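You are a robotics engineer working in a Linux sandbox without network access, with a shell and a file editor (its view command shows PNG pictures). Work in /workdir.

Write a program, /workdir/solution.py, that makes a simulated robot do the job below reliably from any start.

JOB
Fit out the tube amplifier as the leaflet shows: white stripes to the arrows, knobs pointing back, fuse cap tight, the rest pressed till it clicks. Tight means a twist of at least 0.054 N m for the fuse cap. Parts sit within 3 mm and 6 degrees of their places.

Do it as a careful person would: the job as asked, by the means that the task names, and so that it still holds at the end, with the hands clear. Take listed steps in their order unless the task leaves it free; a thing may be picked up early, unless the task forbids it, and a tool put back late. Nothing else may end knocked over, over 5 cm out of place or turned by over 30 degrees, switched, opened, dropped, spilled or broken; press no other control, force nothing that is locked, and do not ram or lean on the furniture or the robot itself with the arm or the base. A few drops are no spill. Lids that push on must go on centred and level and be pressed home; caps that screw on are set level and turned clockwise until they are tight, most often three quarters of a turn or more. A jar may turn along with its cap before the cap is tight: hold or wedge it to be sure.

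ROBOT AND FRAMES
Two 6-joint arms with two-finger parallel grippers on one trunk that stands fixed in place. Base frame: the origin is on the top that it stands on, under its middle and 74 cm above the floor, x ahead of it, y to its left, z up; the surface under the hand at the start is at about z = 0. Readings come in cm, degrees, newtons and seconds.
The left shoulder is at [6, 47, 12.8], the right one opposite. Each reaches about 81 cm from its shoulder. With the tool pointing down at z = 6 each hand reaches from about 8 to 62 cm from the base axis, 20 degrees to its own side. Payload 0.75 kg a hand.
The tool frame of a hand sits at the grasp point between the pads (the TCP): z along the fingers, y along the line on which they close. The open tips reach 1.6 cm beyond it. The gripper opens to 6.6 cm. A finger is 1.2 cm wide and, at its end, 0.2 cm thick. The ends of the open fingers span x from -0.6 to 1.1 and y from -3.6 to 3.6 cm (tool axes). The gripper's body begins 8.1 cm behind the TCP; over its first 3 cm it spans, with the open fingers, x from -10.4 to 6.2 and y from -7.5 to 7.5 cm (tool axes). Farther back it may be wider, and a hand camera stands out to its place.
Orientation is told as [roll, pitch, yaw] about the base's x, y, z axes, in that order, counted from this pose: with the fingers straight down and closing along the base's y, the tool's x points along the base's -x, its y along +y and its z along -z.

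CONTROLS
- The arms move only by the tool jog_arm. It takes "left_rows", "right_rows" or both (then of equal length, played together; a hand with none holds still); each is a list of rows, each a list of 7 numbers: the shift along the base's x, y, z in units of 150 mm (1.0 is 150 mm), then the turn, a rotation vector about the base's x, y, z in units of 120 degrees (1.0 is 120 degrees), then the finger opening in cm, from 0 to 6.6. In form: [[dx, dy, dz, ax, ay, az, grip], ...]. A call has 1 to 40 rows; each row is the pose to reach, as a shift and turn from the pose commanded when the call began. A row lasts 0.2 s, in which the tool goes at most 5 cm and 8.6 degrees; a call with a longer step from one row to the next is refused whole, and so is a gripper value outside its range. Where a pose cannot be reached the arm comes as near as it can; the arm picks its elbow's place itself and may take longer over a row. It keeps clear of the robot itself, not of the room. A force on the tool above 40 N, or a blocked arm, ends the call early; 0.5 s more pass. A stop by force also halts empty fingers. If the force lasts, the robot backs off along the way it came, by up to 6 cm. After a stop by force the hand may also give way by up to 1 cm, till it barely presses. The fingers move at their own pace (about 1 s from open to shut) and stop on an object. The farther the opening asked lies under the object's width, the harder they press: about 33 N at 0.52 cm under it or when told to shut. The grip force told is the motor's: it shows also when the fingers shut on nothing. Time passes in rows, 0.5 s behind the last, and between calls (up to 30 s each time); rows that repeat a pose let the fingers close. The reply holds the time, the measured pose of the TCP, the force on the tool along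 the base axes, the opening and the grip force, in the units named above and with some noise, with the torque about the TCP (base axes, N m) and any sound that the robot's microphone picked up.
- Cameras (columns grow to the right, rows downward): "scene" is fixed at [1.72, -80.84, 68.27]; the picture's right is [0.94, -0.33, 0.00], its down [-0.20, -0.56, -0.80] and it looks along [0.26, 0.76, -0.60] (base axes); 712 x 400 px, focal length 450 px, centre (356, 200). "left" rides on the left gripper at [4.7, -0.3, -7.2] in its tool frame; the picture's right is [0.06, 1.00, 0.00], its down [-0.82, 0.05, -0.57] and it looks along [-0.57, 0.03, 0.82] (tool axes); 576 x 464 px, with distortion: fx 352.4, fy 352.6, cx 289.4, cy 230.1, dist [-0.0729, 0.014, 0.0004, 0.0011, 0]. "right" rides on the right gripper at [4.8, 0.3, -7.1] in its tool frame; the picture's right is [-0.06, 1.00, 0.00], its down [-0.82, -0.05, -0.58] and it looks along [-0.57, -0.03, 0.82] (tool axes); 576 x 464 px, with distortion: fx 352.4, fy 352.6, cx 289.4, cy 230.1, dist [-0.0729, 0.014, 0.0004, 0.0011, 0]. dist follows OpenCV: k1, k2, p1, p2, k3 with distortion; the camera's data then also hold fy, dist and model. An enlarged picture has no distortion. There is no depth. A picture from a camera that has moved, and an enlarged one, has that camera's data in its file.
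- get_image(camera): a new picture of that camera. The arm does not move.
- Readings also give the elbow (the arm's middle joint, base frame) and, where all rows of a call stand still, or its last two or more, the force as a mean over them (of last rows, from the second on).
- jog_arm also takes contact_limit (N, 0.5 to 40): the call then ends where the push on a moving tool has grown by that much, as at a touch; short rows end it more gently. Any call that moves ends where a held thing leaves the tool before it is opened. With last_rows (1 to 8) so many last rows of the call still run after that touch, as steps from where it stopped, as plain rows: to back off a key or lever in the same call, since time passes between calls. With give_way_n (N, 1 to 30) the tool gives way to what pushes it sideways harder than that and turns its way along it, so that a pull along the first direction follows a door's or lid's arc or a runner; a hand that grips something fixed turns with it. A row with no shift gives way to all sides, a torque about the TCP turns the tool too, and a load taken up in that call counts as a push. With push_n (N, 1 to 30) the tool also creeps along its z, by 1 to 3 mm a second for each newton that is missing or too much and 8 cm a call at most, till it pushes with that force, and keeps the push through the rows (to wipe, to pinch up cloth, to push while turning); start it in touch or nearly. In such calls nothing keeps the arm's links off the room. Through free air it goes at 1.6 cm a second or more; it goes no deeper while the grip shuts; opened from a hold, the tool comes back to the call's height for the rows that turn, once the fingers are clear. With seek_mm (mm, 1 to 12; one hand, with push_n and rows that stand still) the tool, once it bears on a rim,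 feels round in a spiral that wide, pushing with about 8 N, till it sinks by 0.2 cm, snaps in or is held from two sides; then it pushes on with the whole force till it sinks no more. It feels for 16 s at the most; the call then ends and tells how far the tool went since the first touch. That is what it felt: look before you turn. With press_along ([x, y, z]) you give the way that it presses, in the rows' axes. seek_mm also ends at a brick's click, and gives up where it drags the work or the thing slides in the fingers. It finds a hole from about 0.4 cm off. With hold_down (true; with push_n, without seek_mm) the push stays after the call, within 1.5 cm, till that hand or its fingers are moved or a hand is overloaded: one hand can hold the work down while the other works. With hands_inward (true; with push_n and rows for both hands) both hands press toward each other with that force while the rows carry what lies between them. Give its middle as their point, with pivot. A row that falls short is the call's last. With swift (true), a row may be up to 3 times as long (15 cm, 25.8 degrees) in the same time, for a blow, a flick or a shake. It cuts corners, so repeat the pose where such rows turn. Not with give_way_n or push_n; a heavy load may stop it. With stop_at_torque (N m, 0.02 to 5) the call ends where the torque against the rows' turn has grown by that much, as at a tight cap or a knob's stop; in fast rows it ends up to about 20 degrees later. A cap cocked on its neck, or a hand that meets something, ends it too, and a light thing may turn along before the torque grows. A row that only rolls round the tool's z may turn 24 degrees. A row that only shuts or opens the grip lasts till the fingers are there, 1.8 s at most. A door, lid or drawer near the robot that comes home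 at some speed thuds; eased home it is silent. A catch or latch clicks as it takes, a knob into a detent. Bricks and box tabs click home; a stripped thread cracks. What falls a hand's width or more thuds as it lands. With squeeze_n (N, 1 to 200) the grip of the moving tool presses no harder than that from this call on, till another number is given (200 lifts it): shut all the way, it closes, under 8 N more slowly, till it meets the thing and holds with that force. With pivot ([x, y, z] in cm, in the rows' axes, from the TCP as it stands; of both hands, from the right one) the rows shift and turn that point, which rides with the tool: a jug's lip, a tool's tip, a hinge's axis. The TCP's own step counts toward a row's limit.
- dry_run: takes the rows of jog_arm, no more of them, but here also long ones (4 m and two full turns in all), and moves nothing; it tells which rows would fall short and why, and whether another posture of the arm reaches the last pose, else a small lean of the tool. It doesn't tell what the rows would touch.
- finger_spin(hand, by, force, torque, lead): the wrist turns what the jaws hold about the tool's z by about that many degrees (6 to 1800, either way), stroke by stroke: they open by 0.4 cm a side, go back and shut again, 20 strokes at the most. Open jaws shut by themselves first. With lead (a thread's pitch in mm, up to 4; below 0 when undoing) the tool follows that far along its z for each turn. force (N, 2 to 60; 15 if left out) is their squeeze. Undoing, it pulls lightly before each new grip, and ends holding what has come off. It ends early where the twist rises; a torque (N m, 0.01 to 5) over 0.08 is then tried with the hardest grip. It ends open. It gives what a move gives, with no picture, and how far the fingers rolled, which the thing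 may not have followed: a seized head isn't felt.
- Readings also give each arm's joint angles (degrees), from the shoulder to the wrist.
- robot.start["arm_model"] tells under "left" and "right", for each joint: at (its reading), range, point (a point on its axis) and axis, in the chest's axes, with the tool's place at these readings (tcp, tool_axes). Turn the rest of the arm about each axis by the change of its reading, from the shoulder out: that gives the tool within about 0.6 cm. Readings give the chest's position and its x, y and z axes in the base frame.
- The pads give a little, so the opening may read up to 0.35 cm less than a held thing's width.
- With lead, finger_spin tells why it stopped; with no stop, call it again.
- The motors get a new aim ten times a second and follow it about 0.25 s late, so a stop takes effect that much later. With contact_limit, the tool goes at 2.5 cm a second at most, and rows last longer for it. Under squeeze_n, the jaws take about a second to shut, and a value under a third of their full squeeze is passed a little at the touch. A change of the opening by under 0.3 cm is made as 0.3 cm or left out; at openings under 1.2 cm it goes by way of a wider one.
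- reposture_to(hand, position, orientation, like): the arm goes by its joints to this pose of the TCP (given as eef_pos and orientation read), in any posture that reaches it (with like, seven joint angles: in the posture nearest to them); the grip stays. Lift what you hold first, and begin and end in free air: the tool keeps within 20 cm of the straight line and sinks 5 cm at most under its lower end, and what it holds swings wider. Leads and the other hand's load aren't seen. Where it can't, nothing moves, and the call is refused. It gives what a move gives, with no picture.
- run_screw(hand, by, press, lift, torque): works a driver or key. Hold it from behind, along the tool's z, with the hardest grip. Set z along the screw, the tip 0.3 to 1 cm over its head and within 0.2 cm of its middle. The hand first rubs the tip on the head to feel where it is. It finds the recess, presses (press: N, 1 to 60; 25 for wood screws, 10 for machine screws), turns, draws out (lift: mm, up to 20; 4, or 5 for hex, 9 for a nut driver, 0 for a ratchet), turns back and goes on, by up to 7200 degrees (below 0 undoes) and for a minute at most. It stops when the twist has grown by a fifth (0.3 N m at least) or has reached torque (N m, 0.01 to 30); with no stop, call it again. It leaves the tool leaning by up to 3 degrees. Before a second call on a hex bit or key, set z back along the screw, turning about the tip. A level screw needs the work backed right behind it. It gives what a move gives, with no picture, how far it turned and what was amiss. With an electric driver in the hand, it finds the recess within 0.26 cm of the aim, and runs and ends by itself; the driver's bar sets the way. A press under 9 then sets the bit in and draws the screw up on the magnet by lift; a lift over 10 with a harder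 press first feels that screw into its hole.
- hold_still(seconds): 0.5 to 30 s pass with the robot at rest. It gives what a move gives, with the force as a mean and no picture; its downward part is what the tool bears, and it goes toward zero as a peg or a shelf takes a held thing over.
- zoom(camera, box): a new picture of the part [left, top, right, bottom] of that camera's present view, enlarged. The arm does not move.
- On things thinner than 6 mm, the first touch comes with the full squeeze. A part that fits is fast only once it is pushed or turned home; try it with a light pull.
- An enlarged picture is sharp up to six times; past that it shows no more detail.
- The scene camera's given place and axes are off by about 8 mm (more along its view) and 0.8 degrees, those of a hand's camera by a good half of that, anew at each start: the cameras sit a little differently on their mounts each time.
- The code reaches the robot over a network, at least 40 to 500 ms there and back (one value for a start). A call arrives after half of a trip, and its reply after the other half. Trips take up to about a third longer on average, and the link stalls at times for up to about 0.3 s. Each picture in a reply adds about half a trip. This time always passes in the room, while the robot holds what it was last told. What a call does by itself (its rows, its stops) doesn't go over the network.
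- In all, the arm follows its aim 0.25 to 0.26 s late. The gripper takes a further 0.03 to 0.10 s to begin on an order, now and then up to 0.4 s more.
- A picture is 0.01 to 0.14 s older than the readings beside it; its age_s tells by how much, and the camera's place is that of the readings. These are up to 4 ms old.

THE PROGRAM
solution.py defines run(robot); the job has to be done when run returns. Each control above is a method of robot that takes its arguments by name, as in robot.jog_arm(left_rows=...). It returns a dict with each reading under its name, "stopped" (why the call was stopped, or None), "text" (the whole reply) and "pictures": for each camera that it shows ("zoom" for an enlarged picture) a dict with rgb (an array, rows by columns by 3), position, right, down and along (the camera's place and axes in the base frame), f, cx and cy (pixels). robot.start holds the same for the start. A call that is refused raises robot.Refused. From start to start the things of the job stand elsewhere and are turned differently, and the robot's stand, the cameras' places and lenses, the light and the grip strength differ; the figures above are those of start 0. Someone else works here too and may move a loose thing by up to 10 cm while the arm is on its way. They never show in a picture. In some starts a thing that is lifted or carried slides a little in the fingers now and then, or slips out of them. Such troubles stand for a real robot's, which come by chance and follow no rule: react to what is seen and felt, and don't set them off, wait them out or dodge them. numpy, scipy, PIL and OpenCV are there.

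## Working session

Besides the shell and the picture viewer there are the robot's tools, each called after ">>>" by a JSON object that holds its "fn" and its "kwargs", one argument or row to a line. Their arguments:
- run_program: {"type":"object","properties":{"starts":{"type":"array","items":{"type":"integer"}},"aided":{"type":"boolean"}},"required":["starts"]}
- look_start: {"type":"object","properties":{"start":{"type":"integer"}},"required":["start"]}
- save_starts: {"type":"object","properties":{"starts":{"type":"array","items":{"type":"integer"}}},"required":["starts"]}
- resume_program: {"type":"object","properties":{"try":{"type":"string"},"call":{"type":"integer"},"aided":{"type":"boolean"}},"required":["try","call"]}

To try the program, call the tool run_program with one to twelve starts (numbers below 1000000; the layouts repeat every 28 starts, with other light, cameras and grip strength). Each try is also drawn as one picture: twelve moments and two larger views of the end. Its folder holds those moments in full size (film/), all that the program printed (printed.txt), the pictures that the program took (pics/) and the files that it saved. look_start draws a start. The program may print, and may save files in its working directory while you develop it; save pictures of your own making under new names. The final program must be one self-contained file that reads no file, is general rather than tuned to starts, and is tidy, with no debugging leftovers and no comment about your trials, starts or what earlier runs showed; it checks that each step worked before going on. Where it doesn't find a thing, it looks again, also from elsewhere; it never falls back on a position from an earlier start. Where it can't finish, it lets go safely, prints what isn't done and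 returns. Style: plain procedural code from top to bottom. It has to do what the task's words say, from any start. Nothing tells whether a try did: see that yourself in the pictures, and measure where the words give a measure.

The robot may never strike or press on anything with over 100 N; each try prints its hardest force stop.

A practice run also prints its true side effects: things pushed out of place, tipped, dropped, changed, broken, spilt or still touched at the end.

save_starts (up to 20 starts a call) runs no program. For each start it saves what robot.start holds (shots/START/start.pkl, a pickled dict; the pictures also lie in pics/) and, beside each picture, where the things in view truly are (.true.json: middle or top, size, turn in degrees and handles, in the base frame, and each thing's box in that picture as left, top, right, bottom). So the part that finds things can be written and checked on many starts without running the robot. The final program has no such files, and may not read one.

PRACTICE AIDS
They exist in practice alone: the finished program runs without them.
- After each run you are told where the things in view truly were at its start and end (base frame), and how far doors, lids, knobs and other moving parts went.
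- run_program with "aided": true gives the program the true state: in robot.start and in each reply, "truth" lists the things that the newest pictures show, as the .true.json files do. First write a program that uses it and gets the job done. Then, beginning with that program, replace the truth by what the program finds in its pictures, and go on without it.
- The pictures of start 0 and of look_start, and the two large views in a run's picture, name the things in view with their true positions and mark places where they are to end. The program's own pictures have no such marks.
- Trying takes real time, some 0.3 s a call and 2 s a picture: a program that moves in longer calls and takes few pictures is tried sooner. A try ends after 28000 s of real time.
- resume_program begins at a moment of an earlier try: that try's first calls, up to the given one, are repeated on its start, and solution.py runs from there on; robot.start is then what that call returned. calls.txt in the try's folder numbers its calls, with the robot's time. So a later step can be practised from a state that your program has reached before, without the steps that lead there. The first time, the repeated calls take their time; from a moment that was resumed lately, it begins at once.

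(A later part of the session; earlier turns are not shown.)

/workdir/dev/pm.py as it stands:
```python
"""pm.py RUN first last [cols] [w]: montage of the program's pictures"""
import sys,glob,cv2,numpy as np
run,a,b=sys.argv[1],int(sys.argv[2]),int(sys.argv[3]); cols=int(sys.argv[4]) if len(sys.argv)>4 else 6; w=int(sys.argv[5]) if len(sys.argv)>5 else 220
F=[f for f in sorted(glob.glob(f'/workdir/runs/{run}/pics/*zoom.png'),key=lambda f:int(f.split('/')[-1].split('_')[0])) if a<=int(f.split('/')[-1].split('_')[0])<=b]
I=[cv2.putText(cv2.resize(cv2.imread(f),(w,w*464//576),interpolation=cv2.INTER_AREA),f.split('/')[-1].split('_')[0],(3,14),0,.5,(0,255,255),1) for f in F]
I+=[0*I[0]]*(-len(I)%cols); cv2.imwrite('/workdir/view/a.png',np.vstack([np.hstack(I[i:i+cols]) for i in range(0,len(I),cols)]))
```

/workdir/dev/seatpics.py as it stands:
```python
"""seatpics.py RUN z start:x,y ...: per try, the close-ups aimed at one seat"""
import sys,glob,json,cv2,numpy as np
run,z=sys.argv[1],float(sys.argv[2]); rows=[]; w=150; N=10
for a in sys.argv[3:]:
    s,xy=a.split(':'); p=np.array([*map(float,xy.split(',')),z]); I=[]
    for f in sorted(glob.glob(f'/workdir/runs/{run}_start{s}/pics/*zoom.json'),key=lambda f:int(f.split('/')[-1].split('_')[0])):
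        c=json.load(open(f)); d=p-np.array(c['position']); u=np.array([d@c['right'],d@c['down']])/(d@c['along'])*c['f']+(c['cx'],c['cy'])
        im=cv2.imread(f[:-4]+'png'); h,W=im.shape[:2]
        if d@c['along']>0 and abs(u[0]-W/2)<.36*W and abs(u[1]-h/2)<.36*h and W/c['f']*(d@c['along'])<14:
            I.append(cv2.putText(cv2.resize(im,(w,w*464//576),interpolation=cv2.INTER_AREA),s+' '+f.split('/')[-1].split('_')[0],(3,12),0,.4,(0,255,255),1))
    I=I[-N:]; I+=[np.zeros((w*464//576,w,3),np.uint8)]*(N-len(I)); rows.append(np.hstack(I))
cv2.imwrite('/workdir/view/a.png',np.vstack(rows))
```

View /workdir/view/a.png

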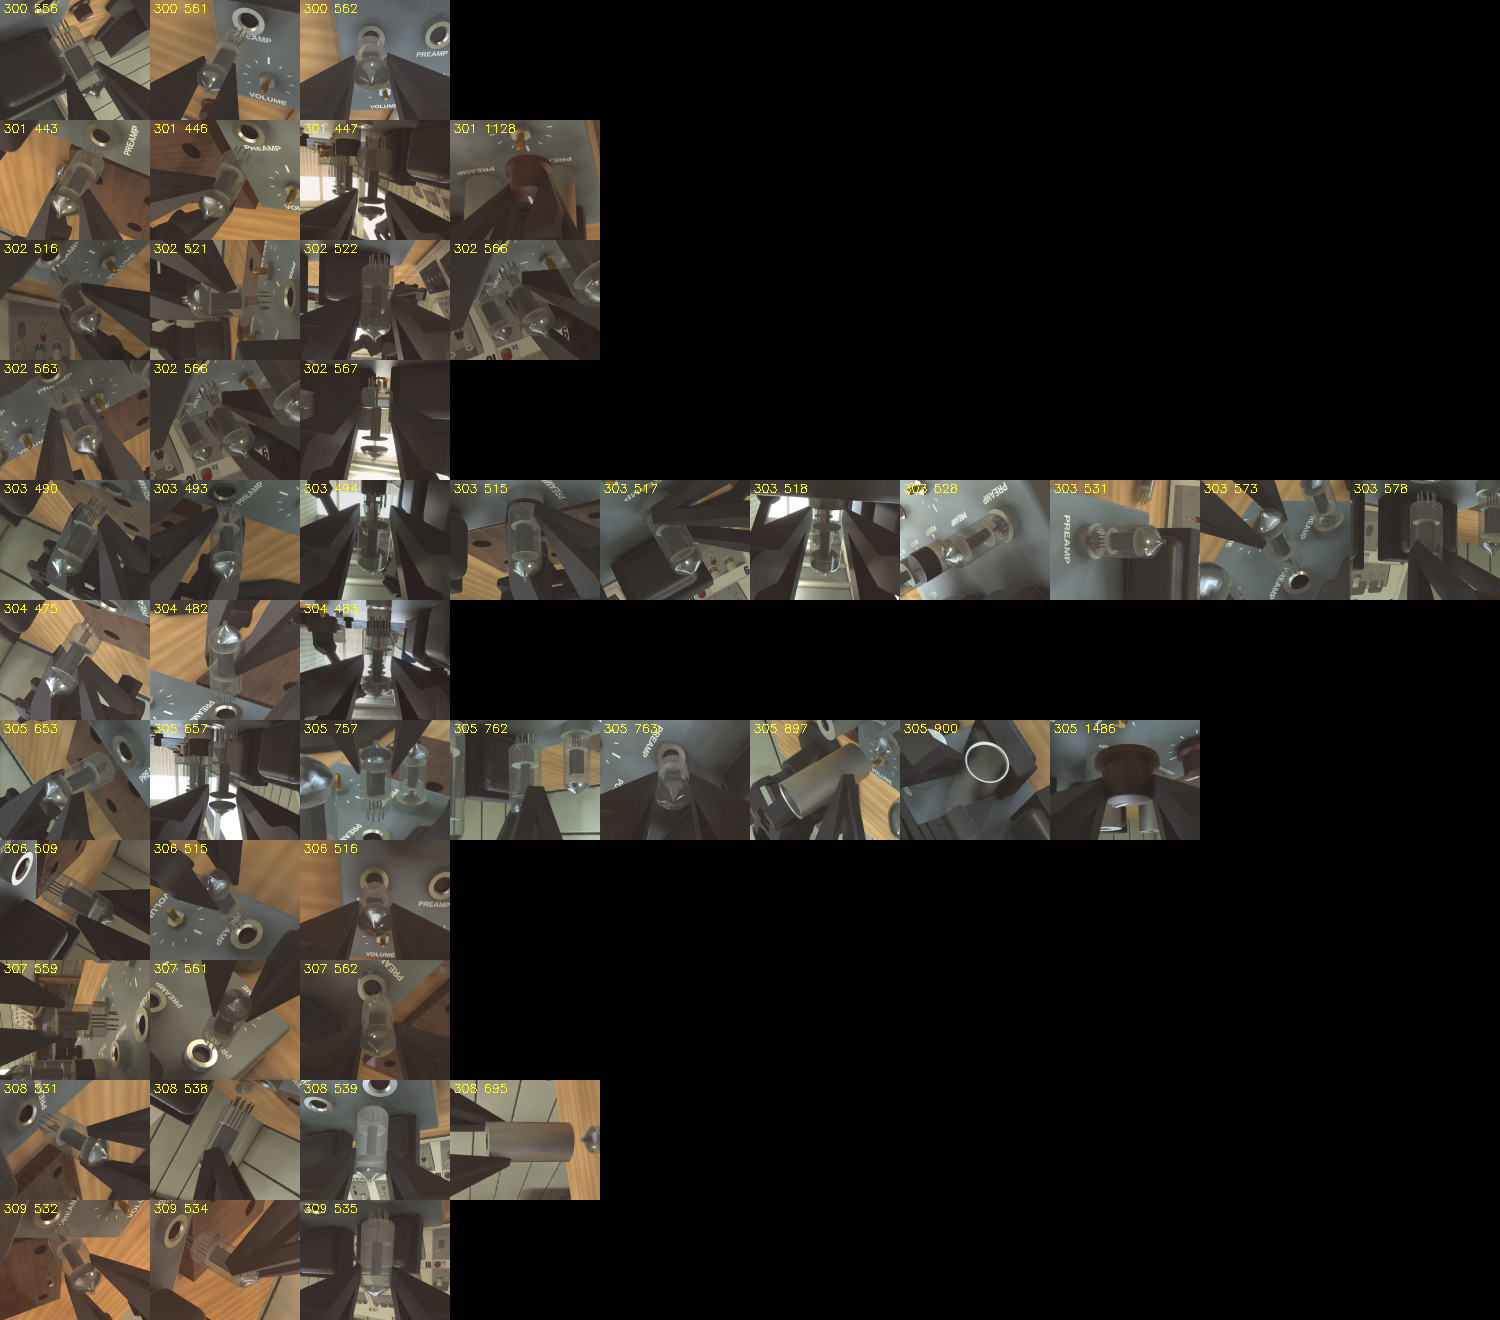

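>>> {"fn": "run_program", "kwargs": {
  "starts": [310,311,312,313,314,315,316,318,320,322,324,325]
}}

```text
start 310: the program ran to its end; ended at 2885 s after 1214 calls; force stops 0; side effects: none; picture: runs/062_start310/film.png
truly, at the start (base frame, cm): amplifier chassis middle [31.6, -7.5, 5.9], turned -89.0 degrees; glass fuse middle [25.5, 18.0, 2.0], turned -86.0 degrees; filter capacitor middle [41.4, 33.8, 1.8], turned 91.0 degrees; brown-based rectifier tube middle [54.6, 21.2, 2.1], turned 45.0 degrees; black-based power tube middle [17.6, 32.6, 1.6], turned -124.0 degrees; black-based power tube middle [48.2, -12.2, 1.6], turned -100.0 degrees; small preamp tube middle [21.5, 18.5, 1.0], turned -104.0 degrees; small preamp tube middle [21.1, 13.0, 1.0], turned 53.0 degrees; tube shield middle [35.6, -41.0, 1.4], turned 148.0 degrees; tube shield middle [52.4, -39.1, 1.4], turned -158.0 degrees; fuse cap middle [29.6, -30.8, 1.4], turned 71.0 degrees; pilot lamp jewel middle [40.5, -26.7, 0.9], turned -72.0 degrees; pointer knob middle [48.7, -19.5, 1.0], turned -33.0 degrees; pointer knob middle [16.6, -36.1, 1.0], turned -75.0 degrees; drilled tube block middle [33.0, 18.6, 1.0], turned -86.0 degrees; amplifier leaflet middle [66.0, -12.0, 13.3], turned -86.0 degrees
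truly, at the end (base frame, cm): amplifier chassis middle [31.6, -7.5, 5.9], turned -89.0 degrees; filter capacitor middle [38.5, -17.4, 9.5], turned -90.0 degrees; brown-based rectifier tube middle [31.5, -20.3, 11.3], turned -89.0 degrees; black-based power tube middle [31.4, -7.1, 10.1], turned -90.0 degrees; black-based power tube middle [31.4, -13.5, 10.1], turned -90.0 degrees; small preamp tube middle [31.3, -0.7, 8.1], turned -58.0 degrees; tube shield middle [31.3, -0.7, 8.2], turned -180.0 degrees; tube shield middle [31.2, 5.3, 8.2], turned -179.0 degrees; fuse cap middle [24.9, -18.8, 7.4], turned 60.0 degrees; pointer knob middle [24.8, 3.9, 6.6], turned -89.0 degrees; pointer knob middle [24.9, -3.6, 6.6], turned -89.0 degrees; drilled tube block middle [33.0, 18.6, 1.0], turned -86.0 degrees
capacitor: the capacitor is no longer where it was seen
All parts are fitted.

start 311: the program ran to its end; ended at 2747 s after 1160 calls; force stops 0; side effects: none; picture: runs/062_start311/film.png
truly, at the start (base frame, cm): amplifier chassis middle [33.3, -12.3, 5.9], turned -179.0 degrees; glass fuse middle [26.5, 19.5, 2.0], turned -90.0 degrees; filter capacitor middle [55.4, 11.8, 1.8], turned -40.0 degrees; brown-based rectifier tube middle [43.7, 4.7, 2.1], turned 92.0 degrees; black-based power tube middle [23.4, 5.6, 1.6], turned 39.0 degrees; black-based power tube middle [47.5, 25.3, 1.6], turned 16.0 degrees; small preamp tube middle [24.7, 31.5, 1.0], turned 67.0 degrees; small preamp tube middle [32.3, 29.9, 1.0], turned 14.0 degrees; tube shield middle [29.4, -36.5, 1.4], turned 141.0 degrees; tube shield middle [34.9, -27.8, 1.4], turned 12.0 degrees; fuse cap middle [49.3, -45.1, 1.4], turned -161.0 degrees; pilot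 lamp jewel middle [36.8, -43.8, 0.9], turned -8.0 degrees; pointer knob middle [23.0, -27.3, 1.0], turned 12.0 degrees; pointer knob middle [44.7, -34.7, 1.0], turned -62.0 degrees; drilled tube block middle [34.0, 19.5, 1.0], turned -90.0 degrees; amplifier leaflet middle [65.9, -16.6, 13.3], turned -95.0 degrees
truly, at the end (base frame, cm): amplifier chassis middle [33.3, -12.3, 5.9], turned -179.0 degrees; filter capacitor middle [23.4, -19.3, 9.5], turned -180.0 degrees; brown-based rectifier tube middle [20.5, -12.3, 11.3], turned -179.0 degrees; black-based power tube middle [33.7, -12.1, 10.1], turned -179.0 degrees; black-based power tube middle [27.3, -12.2, 10.1], turned 180.0 degrees; small preamp tube middle [40.1, -12.0, 8.1], turned 82.0 degrees; tube shield middle [46.1, -11.9, 8.2], turned -89.0 degrees; tube shield middle [40.1, -12.0, 8.2], turned -178.0 degrees; fuse cap middle [22.0, -5.7, 7.4], turned 154.0 degrees; pilot lamp jewel middle [29.2, -5.6, 6.3], turned -118.0 degrees; pointer knob middle [37.2, -5.6, 6.6], turned -175.0 degrees; pointer knob middle [44.7, -5.5, 6.6], turned -179.0 degrees; drilled tube block middle [33.9, 19.5, 1.0], turned -90.0 degrees
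cap: the cap is not between the fingers
All parts are fitted.

start 312: the program ran to its end; ended at 3236 s after 1295 calls; force stops 0; side effects: none; picture: runs/062_start312/film.png
truly, at the start (base frame, cm): amplifier chassis middle [34.7, -1.4, 5.9], turned -90.0 degrees; filter capacitor middle [13.9, 19.1, 1.8], turned -146.0 degrees; brown-based rectifier tube middle [28.2, 38.8, 2.1], turned 122.0 degrees; black-based power tube middle [42.1, 35.5, 1.6], turned 164.0 degrees; small preamp tube middle [15.4, 33.3, 1.0], turned 102.0 degrees; small preamp tube middle [43.1, 22.5, 1.0], turned -82.0 degrees; tube shield middle [25.5, -29.5, 1.4], turned -12.0 degrees; tube shield middle [9.3, -33.1, 1.4], turned -15.0 degrees; fuse cap middle [19.3, -32.9, 1.4], turned 84.0 degrees; pilot lamp jewel middle [20.6, 6.5, 0.9], turned 23.0 degrees; pointer knob middle [41.1, -26.7, 1.0], turned 139.0 degrees; pointer knob middle [51.7, -21.2, 1.0], turned 85.0 degrees; drilled tube block middle [29.0, 24.5, 1.0], turned -90.0 degrees; amplifier leaflet middle [60.4, 6.9, 13.3], turned -89.0 degrees
truly, at the end (base frame, cm): amplifier chassis middle [34.7, -1.4, 5.9], turned -90.0 degrees; filter capacitor middle [41.5, -11.4, 9.5], turned -91.0 degrees; brown-based rectifier tube middle [34.5, -14.2, 11.3], turned -91.0 degrees; black-based power tube middle [34.5, -1.0, 10.1], turned -91.0 degrees; black-based power tube middle [34.5, -7.4, 10.1], turned -90.0 degrees; small preamp tube middle [34.5, 5.4, 8.1], turned 106.0 degrees; tube shield middle [34.5, 11.4, 8.2], turned -166.0 degrees; tube shield middle [34.5, 5.4, 8.2], turned -72.0 degrees; fuse cap middle [27.9, -12.6, 7.4], turned -2.0 degrees; pilot lamp jewel middle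 [27.9, -5.4, 6.3], turned -151.0 degrees; pointer knob middle [28.1, 2.6, 6.6], turned -90.0 degrees; pointer knob middle [28.1, 10.1, 6.6], turned -90.0 degrees; drilled tube block middle [29.0, 24.5, 1.0], turned -90.0 degrees
shield: the shield stops 0.8 cm from its seat
knob: the right arm fell short of its aim
All parts are fitted.

start 313: the program ran to its end; ended at 2683 s after 1050 calls; force stops 0; side effects: none; picture: runs/062_start313/film.png
truly, at the start (base frame, cm): amplifier chassis middle [27.5, -8.0, 5.9], turned -90.0 degrees; filter capacitor middle [13.5, 12.8, 1.8], turned 69.0 degrees; brown-based rectifier tube middle [43.4, 12.2, 2.1], turned -38.0 degrees; black-based power tube middle [42.6, -2.1, 1.6], turned -125.0 degrees; black-based power tube middle [44.6, 6.2, 1.6], turned 84.0 degrees; small preamp tube middle [15.4, 29.0, 1.0], turned -74.0 degrees; small preamp tube middle [25.0, 33.1, 1.0], turned -78.0 degrees; tube shield middle [24.6, -50.9, 1.4], turned 174.0 degrees; tube shield middle [45.5, -36.5, 1.4], turned -128.0 degrees; fuse cap middle [13.4, -32.7, 1.4], turned 161.0 degrees; pilot lamp jewel middle [10.8, -14.8, 0.9], turned -94.0 degrees; pointer knob middle [38.5, -31.7, 1.0], turned -27.0 degrees; pointer knob middle [21.1, -28.0, 1.0], turned 29.0 degrees; drilled tube block middle [30.0, 19.1, 1.0], turned -83.0 degrees; amplifier leaflet middle [59.9, -2.8, 13.3], turned -92.0 degrees
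truly, at the end (base frame, cm): amplifier chassis middle [27.5, -8.0, 5.9], turned -90.0 degrees; filter capacitor middle [34.3, -18.0, 9.5], turned -91.0 degrees; brown-based rectifier tube middle [27.3, -20.8, 11.3], turned -90.0 degrees; black-based power tube middle [27.3, -14.0, 10.1], turned -90.0 degrees; black-based power tube middle [27.3, -7.6, 10.1], turned -91.0 degrees; small preamp tube middle [27.3, -1.2, 8.1], turned 166.0 degrees; small preamp tube middle [27.3, 4.8, 8.1], turned 164.0 degrees; tube shield middle [24.0, -57.8, 1.5], turned 97.0 degrees; tube shield middle [27.3, 4.8, 8.2], turned 179.0 degrees; pilot lamp jewel middle [10.8, -14.8, 0.9], turned -94.0 degrees; pointer knob middle [38.5, -31.7, 1.0], turned -27.0 degrees; pointer knob middle [21.1, -28.0, 1.0], turned 29.0 degrees; drilled tube block middle [30.0, 19.1, 1.0], turned -83.0 degrees
shield: the shield is not where it was
shield: the shield is no longer where it was seen
shield: the shield is no longer where it was seen
shield: there is no way to take the shield
shield: the shield is no longer where it was seen
shield: the shield is no longer where it was seen
shield: the shield is no longer where it was seen
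shield: the shield is no longer where it was seen
shield: the shield is no longer where it was seen
Not done: shield, fuse, cap, jewel, knob, knob

start 314: the program ran to its end; ended at 3442 s after 1296 calls; force stops 0; side effects: none; picture: runs/062_start314/film.png
truly, at the start (base frame, cm): amplifier chassis middle [27.5, 2.0, 5.9], turned -90.0 degrees; filter capacitor middle [28.9, 33.1, 4.9], turned -90.0 degrees; brown-based rectifier tube middle [44.7, 37.1, 2.1], turned 16.0 degrees; black-based power tube middle [44.2, 13.7, 1.6], turned 82.0 degrees; black-based power tube middle [6.6, 22.8, 1.6], turned 135.0 degrees; small preamp tube middle [19.0, 39.5, 1.0], turned 167.0 degrees; small preamp tube middle [24.1, 40.8, 1.0], turned -146.0 degrees; tube shield middle [46.0, 5.5, 1.4], turned -172.0 degrees; tube shield middle [45.6, -12.4, 1.4], turned 99.0 degrees; fuse cap middle [13.1, -33.6, 1.4], turned 30.0 degrees; pilot lamp jewel middle [22.9, -23.3, 0.9], turned -59.0 degrees; pointer knob middle [5.5, -9.6, 1.0], turned -32.0 degrees; pointer knob middle [29.4, -29.8, 1.0], turned 140.0 degrees; drilled tube block middle [29.0, 29.5, 1.0], turned -90.0 degrees; amplifier leaflet middle [61.5, -3.2, 13.3], turned -87.0 degrees
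truly, at the end (base frame, cm): amplifier chassis middle [27.5, 2.0, 5.9], turned -90.0 degrees; filter capacitor middle [34.4, -8.0, 9.5], turned -86.0 degrees; brown-based rectifier tube middle [27.3, -10.8, 11.3], turned -91.0 degrees; black-based power tube middle [27.3, -4.0, 10.1], turned -90.0 degrees; black-based power tube middle [27.3, 2.4, 10.1], turned -90.0 degrees; tube shield middle [27.3, 8.8, 8.2], turned -16.0 degrees; tube shield middle [27.3, 14.8, 8.2], turned 0.0 degrees; fuse cap middle [20.7, -9.2, 7.4], turned -72.0 degrees; pilot lamp jewel middle [20.7, -2.0, 6.3], turned 131.0 degrees; pointer knob middle [20.9, 6.0, 6.6], turned -90.0 degrees; pointer knob middle [20.9, 13.5, 6.6], turned -90.0 degrees; drilled tube block middle [29.0, 29.5, 1.0], turned -90.0 degrees
power: the power is no longer where it was seen
All parts are fitted.

start 315: the program ran to its end; ended at 2783 s after 1142 calls; force stops 0; side effects: none; picture: runs/062_start315/film.png
truly, at the start (base frame, cm): amplifier chassis middle [32.5, -8.0, 5.9], turned -90.0 degrees; filter capacitor middle [14.3, 32.6, 1.8], turned 121.0 degrees; brown-based rectifier tube middle [34.7, 35.5, 2.1], turned -178.0 degrees; black-based power tube middle [48.9, 19.1, 1.6], turned -70.0 degrees; black-based power tube middle [10.7, 21.5, 1.6], turned 61.0 degrees; small preamp tube middle [41.6, 36.4, 1.0], turned -114.0 degrees; small preamp tube middle [47.4, 23.9, 1.0], turned -16.0 degrees; tube shield middle [49.8, -1.5, 1.4], turned -83.0 degrees; tube shield middle [9.4, -19.7, 1.4], turned 122.0 degrees; fuse cap middle [15.2, -28.6, 1.4], turned -4.0 degrees; pilot lamp jewel middle [23.6, -36.0, 0.9], turned -14.0 degrees; pointer knob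 middle [11.1, -12.4, 1.0], turned -167.0 degrees; pointer knob middle [30.2, -34.5, 1.0], turned -179.0 degrees; drilled tube block middle [34.7, 18.7, 1.0], turned -89.0 degrees; amplifier leaflet middle [66.5, -14.6, 13.3], turned -91.0 degrees
truly, at the end (base frame, cm): amplifier chassis middle [32.5, -8.0, 5.9], turned -90.0 degrees; filter capacitor middle [39.3, -18.0, 9.5], turned -91.0 degrees; brown-based rectifier tube middle [32.3, -20.8, 11.3], turned -91.0 degrees; black-based power tube middle [32.3, -14.0, 10.1], turned -91.0 degrees; black-based power tube middle [32.3, -7.6, 10.1], turned -91.0 degrees; small preamp tube middle [32.3, -1.2, 8.1], turned -179.0 degrees; tube shield middle [32.3, -1.2, 8.2], turned 165.0 degrees; tube shield middle [32.3, 4.8, 8.2], turned -164.0 degrees; fuse cap middle [25.7, -19.2, 7.4], turned -11.0 degrees; pilot lamp jewel middle [25.7, -12.0, 6.3], turned -12.0 degrees; pointer knob middle [25.9, 3.5, 6.6], turned -89.0 degrees; pointer knob middle [25.9, -4.0, 6.6], turned -90.0 degrees; drilled tube block middle [34.7, 18.7, 1.0], turned -89.0 degrees
All parts are fitted.

start 316: the program ran to its end; ended at 3420 s after 1328 calls; force stops 0; side effects: none; picture: runs/062_start316/film.png
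truly, at the start (base frame, cm): amplifier chassis middle [22.5, 2.0, 5.9], turned -90.0 degrees; filter capacitor middle [3.1, 21.1, 1.8], turned -79.0 degrees; brown-based rectifier tube middle [32.5, 44.1, 2.1], turned 39.0 degrees; black-based power tube middle [37.5, 28.4, 1.6], turned 179.0 degrees; black-based power tube middle [6.5, 29.8, 1.6], turned 106.0 degrees; small preamp tube middle [37.5, 19.5, 1.0], turned -163.0 degrees; small preamp tube middle [40.2, 13.7, 1.0], turned 45.0 degrees; tube shield middle [39.6, -7.7, 1.4], turned -17.0 degrees; tube shield middle [14.8, -20.5, 1.4], turned -45.0 degrees; fuse cap middle [5.8, -15.8, 1.4], turned -97.0 degrees; pilot lamp jewel middle [9.3, -2.3, 0.9], turned -10.0 degrees; pointer knob middle [6.3, -27.7, 1.0], turned -38.0 degrees; pointer knob middle [0.0, -16.4, 1.0], turned -53.0 degrees; drilled tube block middle [24.0, 29.5, 1.0], turned -90.0 degrees; amplifier leaflet middle [56.0, 4.9, 13.3], turned -87.0 degrees
truly, at the end (base frame, cm): amplifier chassis middle [22.5, 2.0, 5.9], turned -90.0 degrees; filter capacitor middle [29.3, -8.0, 9.5], turned -91.0 degrees; brown-based rectifier tube middle [22.3, -10.8, 11.3], turned -91.0 degrees; black-based power tube middle [22.3, 2.4, 10.1], turned -91.0 degrees; black-based power tube middle [22.3, -4.0, 10.1], turned -91.0 degrees; tube shield middle [22.3, 8.8, 8.2], turned -165.0 degrees; tube shield middle [22.3, 14.8, 8.2], turned -120.0 degrees; fuse cap middle [15.7, -9.2, 7.4], turned 177.0 degrees; pilot lamp jewel middle [15.7, -2.0, 6.3], turned -41.0 degrees; pointer knob middle [15.9, 13.5, 6.6], turned -91.0 degrees; pointer knob middle [15.9, 6.0, 6.6], turned -91.0 degrees; drilled tube block middle [24.0, 29.5, 1.0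], turned -90.0 degrees
knob: the knob slipped out of the fingers
All parts are fitted.

start 318: the program ran to its end; ended at 4353 s after 1762 calls; force stops 0; side effects: none; picture: runs/062_start318/film.png
truly, at the start (base frame, cm): amplifier chassis middle [32.5, -8.0, 5.9], turned -90.0 degrees; glass fuse middle [26.5, 19.5, 2.0], turned -90.0 degrees; filter capacitor middle [16.9, 35.3, 1.8], turned 95.0 degrees; brown-based rectifier tube middle [44.2, 34.6, 2.1], turned 42.0 degrees; black-based power tube middle [14.4, 16.6, 1.6], turned -176.0 degrees; black-based power tube middle [56.6, 18.0, 1.6], turned -46.0 degrees; small preamp tube middle [45.2, 10.0, 1.0], turned -142.0 degrees; small preamp tube middle [49.6, 6.5, 1.0], turned -4.0 degrees; tube shield middle [46.9, -27.7, 1.4], turned -105.0 degrees; tube shield middle [30.3, -34.6, 1.4], turned 77.0 degrees; fuse cap middle [17.9, -39.8, 1.4], turned 141.0 degrees; pilot lamp jewel middle [37.8, -31.4, 0.9], turned -108.0 degrees; pointer knob middle [49.5, -15.7, 1.0], turned -141.0 degrees; pointer knob middle [17.8, -29.9, 1.0], turned -143.0 degrees; drilled tube block middle [34.0, 19.5, 1.0], turned -90.0 degrees; amplifier leaflet middle [66.3, -11.3, 13.3], turned -90.0 degrees
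truly, at the end (base frame, cm): amplifier chassis middle [32.5, -8.0, 5.9], turned -90.0 degrees; filter capacitor middle [39.3, -18.0, 9.5], turned -90.0 degrees; brown-based rectifier tube middle [32.3, -20.8, 11.3], turned -90.0 degrees; black-based power tube middle [32.3, -7.6, 10.1], turned -91.0 degrees; black-based power tube middle [32.3, -14.0, 10.1], turned -90.0 degrees; small preamp tube middle [32.3, -1.2, 8.1], turned 89.0 degrees; tube shield middle [32.3, 4.8, 8.2], turned 179.0 degrees; tube shield middle [32.3, -1.2, 8.2], turned 60.0 degrees; pilot lamp jewel middle [25.7, -12.0, 6.3], turned 27.0 degrees; pointer knob middle [25.9, 3.5, 6.6], turned -90.0 degrees; pointer knob middle [25.9, -4.0, 6.6], turned -90.0 degrees; drilled tube block middle [34.0, 19.5, 1.0], turned -90.0 degrees
capacitor: the capacitor is no longer where it was seen
shield: no grasp of the shield that would fit it has come about
shield: no grasp of the shield that would fit it has come about
shield: there is no place to set the shield down
All parts are fitted.

start 320: the program ran to its end; ended at 3065 s after 1188 calls; force stops 0; side effects: none; picture: runs/062_start320/film.png
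truly, at the start (base frame, cm): amplifier chassis middle [29.5, -6.6, 5.9], turned -89.0 degrees; filter capacitor middle [35.9, 36.8, 1.8], turned -61.0 degrees; brown-based rectifier tube middle [53.3, 19.2, 2.1], turned -9.0 degrees; black-based power tube middle [46.3, -5.1, 1.6], turned -69.0 degrees; black-based power tube middle [39.5, 17.2, 5.5], turned 75.0 degrees; small preamp tube middle [18.5, 20.9, 1.0], turned 65.0 degrees; small preamp tube middle [30.6, 37.3, 1.0], turned 31.0 degrees; tube shield middle [47.7, -19.6, 1.4], turned -165.0 degrees; tube shield middle [12.1, -19.7, 1.4], turned -105.0 degrees; pilot lamp jewel middle [21.0, -35.0, 0.9], turned 117.0 degrees; pointer knob middle [41.2, -29.8, 1.0], turned 165.0 degrees; pointer knob middle [28.6, -35.4, 1.0], turned -149.0 degrees; drilled tube block middle [32.7, 20.0, 1.0], turned -88.0 degrees; amplifier leaflet middle [65.3, -7.9, 13.3], turned -87.0 degrees
truly, at the end (base frame, cm): amplifier chassis middle [29.5, -6.6, 5.9], turned -89.0 degrees; filter capacitor middle [36.5, -16.5, 9.5], turned -89.0 degrees; brown-based rectifier tube middle [29.6, -19.4, 11.3], turned -89.0 degrees; black-based power tube middle [29.4, -12.6, 10.1], turned -89.0 degrees; black-based power tube middle [29.3, -6.2, 10.1], turned -89.0 degrees; small preamp tube middle [29.1, 0.2, 8.1], turned -176.0 degrees; tube shield middle [29.0, 6.2, 8.2], turned 105.0 degrees; tube shield middle [29.1, 0.2, 8.2], turned 46.0 degrees; fuse cap middle [22.9, -18.0, 7.4], turned -109.0 degrees; pilot lamp jewel middle [22.8, -10.8, 6.3], turned 76.0 degrees; pointer knob middle [22.8, -2.8, 6.6], turned -88.0 degrees; pointer knob middle [22.6, 4.7, 6.6], turned -89.0 degrees; drilled tube block middle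 [32.7, 20.0, 1.0], turned -88.0 degrees
All parts are fitted.

start 322: the program ran to its end; ended at 3101 s after 1258 calls; force stops 0; side effects: none; picture: runs/062_start322/film.png
truly, at the start (base frame, cm): amplifier chassis middle [21.0, -9.1, 5.9], turned -88.0 degrees; filter capacitor middle [-1.8, 23.9, 1.8], turned 115.0 degrees; brown-based rectifier tube middle [39.6, 9.8, 2.1], turned -14.0 degrees; black-based power tube middle [8.3, 20.4, 1.6], turned -14.0 degrees; black-based power tube middle [15.7, 32.1, 1.6], turned 59.0 degrees; small preamp tube middle [21.7, 10.8, 1.0], turned 170.0 degrees; small preamp tube middle [7.4, 13.4, 1.0], turned 34.0 degrees; tube shield middle [33.4, -30.6, 1.4], turned -114.0 degrees; tube shield middle [36.9, -4.1, 1.4], turned 47.0 degrees; fuse cap middle [15.2, -33.5, 1.4], turned -107.0 degrees; pilot lamp jewel middle [37.4, -37.7, 0.9], turned 162.0 degrees; pointer knob middle [27.4, -40.2, 1.0], turned -75.0 degrees; pointer knob middle [7.2, -31.9, 1.0], turned -151.0 degrees; drilled tube block middle [24.0, 19.5, 1.0], turned -90.0 degrees; amplifier leaflet middle [55.7, -11.5, 13.3], turned -90.0 degrees
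truly, at the end (base frame, cm): amplifier chassis middle [21.0, -9.1, 5.9], turned -88.0 degrees; filter capacitor middle [28.2, -18.8, 9.5], turned -89.0 degrees; brown-based rectifier tube middle [21.2, -21.9, 11.3], turned -87.0 degrees; black-based power tube middle [20.8, -8.7, 10.1], turned -89.0 degrees; black-based power tube middle [21.0, -15.1, 10.1], turned -86.0 degrees; small preamp tube middle [20.6, -2.3, 8.1], turned 30.0 degrees; tube shield middle [20.6, -2.3, 8.2], turned 167.0 degrees; tube shield middle [20.4, 3.7, 8.2], turned 153.0 degrees; fuse cap middle [14.6, -20.5, 7.4], turned 161.0 degrees; pilot lamp jewel middle [14.4, -13.3, 6.3], turned -80.0 degrees; pointer knob middle [14.1, 2.2, 6.6], turned -88.0 degrees; pointer knob middle [14.3, -5.3, 6.6], turned -88.0 degrees; drilled tube block middle [24.0, 19.5, 1.0], turned -90.0 degrees
All parts are fitted.

start 324: the program ran to its end; ended at 2694 s after 1176 calls; force stops 0; side effects: none; picture: runs/062_start324/film.png
truly, at the start (base frame, cm): amplifier chassis middle [27.5, -3.0, 5.9], turned -90.0 degrees; filter capacitor middle [49.6, 15.2, 1.8], turned -177.0 degrees; brown-based rectifier tube middle [46.9, 33.8, 2.1], turned -134.0 degrees; black-based power tube middle [33.5, 39.6, 1.6], turned -43.0 degrees; black-based power tube middle [0.7, 10.5, 1.6], turned 116.0 degrees; small preamp tube middle [14.2, 4.7, 1.0], turned 73.0 degrees; small preamp tube middle [52.4, 26.6, 1.1], turned -33.0 degrees; tube shield middle [11.6, -3.5, 1.4], turned 152.0 degrees; tube shield middle [10.4, -16.6, 1.4], turned 99.0 degrees; pilot lamp jewel middle [0.6, -18.5, 0.9], turned -64.0 degrees; pointer knob middle [41.0, -24.9, 1.0], turned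 137.0 degrees; pointer knob middle [29.9, -28.7, 1.0], turned -5.0 degrees; drilled tube block middle [29.0, 24.5, 1.0], turned -90.0 degrees; amplifier leaflet middle [61.0, -13.4, 13.3], turned -92.0 degrees
truly, at the end (base frame, cm): amplifier chassis middle [27.5, -3.0, 5.9], turned -90.0 degrees; filter capacitor middle [34.3, -13.0, 9.5], turned -91.0 degrees; brown-based rectifier tube middle [27.3, -15.8, 11.3], turned -91.0 degrees; black-based power tube middle [27.3, -2.6, 10.1], turned -90.0 degrees; black-based power tube middle [27.3, -9.0, 10.1], turned -94.0 degrees; small preamp tube middle [27.3, 3.8, 8.1], turned 29.0 degrees; tube shield middle [27.3, 3.8, 8.2], turned 166.0 degrees; tube shield middle [27.3, 9.8, 8.2], turned -164.0 degrees; fuse cap middle [20.7, -14.2, 7.4], turned -149.0 degrees; pilot lamp jewel middle [20.7, -7.0, 6.3], turned -103.0 degrees; pointer knob middle [20.9, 1.0, 6.6], turned -90.0 degrees; pointer knob middle [20.9, 8.5, 6.6], turned -90.0 degrees; drilled tube block middle [29.1, 24.5, 1.0], turned -90.0 degrees
All parts are fitted.

start 325: the program ran to its end; ended at 2782 s after 1151 calls; force stops 0; side effects: none; picture: runs/062_start325/film.png
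truly, at the start (base frame, cm): amplifier chassis middle [35.3, -12.0, 5.9], turned -97.0 degrees; filter capacitor middle [15.1, 19.2, 1.8], turned 98.0 degrees; brown-based rectifier tube middle [55.8, 28.6, 2.1], turned 37.0 degrees; black-based power tube middle [22.3, 28.5, 1.6], turned -113.0 degrees; black-based power tube middle [49.7, 12.1, 1.6], turned 171.0 degrees; small preamp tube middle [18.9, 33.0, 1.0], turned -28.0 degrees; small preamp tube middle [20.0, 9.7, 1.0], turned 88.0 degrees; tube shield middle [15.7, -23.6, 1.4], turned -95.0 degrees; tube shield middle [44.5, -44.1, 1.4], turned 134.0 degrees; fuse cap middle [23.8, -36.6, 1.4], turned -129.0 degrees; pilot lamp jewel middle [25.7, -42.6, 0.9], turned -13.0 degrees; pointer knob middle [36.3, -33.3, 1.0], turned -128.0 degrees; pointer knob middle [14.6, -32.9, 1.0], turned -1.0 degrees; drilled tube block middle [35.3, 15.8, 1.0], turned -92.0 degrees; amplifier leaflet middle [64.7, -6.5, 13.3], turned -91.0 degrees
truly, at the end (base frame, cm): amplifier chassis middle [35.3, -12.0, 5.9], turned -97.0 degrees; filter capacitor middle [40.8, -22.8, 9.5], turned -97.0 degrees; brown-based rectifier tube middle [33.6, -24.7, 11.3], turned -98.0 degrees; black-based power tube middle [35.2, -11.6, 10.1], turned -97.0 degrees; black-based power tube middle [34.4, -17.9, 10.1], turned -98.0 degrees; small preamp tube middle [36.0, -5.2, 8.1], turned 151.0 degrees; tube shield middle [36.7, 0.7, 8.2], turned 173.0 degrees; tube shield middle [36.0, -5.2, 8.2], turned 173.0 degrees; fuse cap middle [27.2, -22.3, 7.4], turned 132.0 degrees; pilot lamp jewel middle [28.1, -15.1, 6.3], turned 59.0 degrees; pointer knob middle [30.2, 0.2, 6.6], turned -97.0 degrees; pointer knob middle [29.3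, -7.2, 6.6], turned -97.0 degrees; drilled tube block middle [35.4, 15.8, 1.0], turned -92.0 degrees
All parts are fitted.
```

```bash
cd /workdir; cat runs/062_start313/printed.txt; ls runs/062_start313/pics | grep png | sort -n | awk -F_ '$1>540' | tr '\n' ' '; echo; rm -f view/a.png; python3 dev/pm.py 062_start313 560 1200 9 170; cp view/a.png view/b.png; rm -f view/a.png;  python3 dev/seatpics.py 062 6.8 310:24.9,-11.6 318:25.7,-19.2 311:22.0,-5.7
```

```text
shield: the shield is not where it was
shield: the shield is no longer where it was seen
shield: the shield is no longer where it was seen
shield: there is no way to take the shield
shield: the shield is no longer where it was seen
shield: the shield is no longer where it was seen
shield: the shield is no longer where it was seen
shield: the shield is no longer where it was seen
shield: the shield is no longer where it was seen
Not done: shield, fuse, cap, jewel, knob, knob
551_zoom.png 558_zoom.png 559_zoom.png 582_zoom.png 585_zoom.png 588_zoom.png 592_left.png 594_left.png 598_right.png 600_right.png 604_left.png 606_left.png 608_left.png 610_left.png 612_left.png 614_left.png 616_left.png 619_left.png 622_right.png 624_right.png 626_right.png 628_right.png 630_right.png 632_right.png 634_right.png 636_right.png 639_zoom.png 642_zoom.png 645_zoom.png 663_zoom.png 667_zoom.png 668_zoom.png 706_zoom.png 708_zoom.png 712_left.png 714_left.png 720_right.png 722_right.png 726_left.png 728_left.png 730_left.png 732_left.png 734_left.png 736_left.png 738_left.png 743_left.png 746_right.png 748_right.png 750_right.png 752_right.png 754_right.png 757_right.png 759_right.png 761_right.png 764_zoom.png 766_zoom.png 770_left.png 772_left.png 777_right.png 779_right.png 783_left.png 786_left.png 788_left.png 790_left.png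 792_left.png 794_left.png 796_left.png 798_left.png 801_right.png 803_right.png 805_right.png 807_right.png 809_right.png 811_right.png 813_right.png 815_right.png 817_right.png 820_zoom.png 823_zoom.png 827_zoom.png 829_zoom.png 833_left.png 835_left.png 839_right.png 841_right.png 844_left.png 846_left.png 848_left.png 850_left.png 852_left.png 854_left.png 856_left.png 859_left.png 862_right.png 864_right.png 866_right.png 868_right.png 870_right.png 872_right.png 874_right.png 876_right.png 879_right.png 883_zoom.png 885_zoom.png 889_left.png 891_left.png 895_right.png 897_right.png 900_left.png 902_left.png 904_left.png 906_left.png 908_left.png 910_left.png 912_left.png 915_left.png 919_right.png 921_right.png 923_right.png 925_right.png 927_right.png 929_right.png 931_right.png 933_right.png 935_right.png 938_zoom.png 940_zoom.png 944_left.png 947_left.png 950_right.png 952_right.png 956_left.png 958_left.png 960_left.png 962_left.png 964_left.png 966_left.png 968_left.png 970_left.png 973_right.png 975_right.png 977_right.png 979_right.png 981_right.png 983_right.png 985_right.png 987_right.png 989_right.png 994_zoom.png 997_zoom.png 1002_left.png 1005_left.png 1009_right.png 1011_right.png 1014_left.png 1016_left.png 1018_left.png 1020_left.png 1022_left.png 1024_left.png 1026_left.png 1031_left.png 1033_left.png 1036_right.png 1038_right.png 1040_right.png 1042_right.png 1044_right.png 1046_right.png 1048_right.png 1050_right.png 1052_right.png 1057_zoom.png 1059_zoom.png 1063_left.png 1065_left.png 1069_right.png 1071_right.png 1074_left.png 1076_left.png 1078_left.png 1080_left.png 1082_left.png 1084_left.png 1086_left.png 1088_left.png 1090_left.png 1093_right.png 1095_right.png 1097_right.png 1099_right.png 1101_right.png 1103_right.png 1105_right.png 1107_right.png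 1109_right.png 1113_zoom.png 1116_zoom.png 
```

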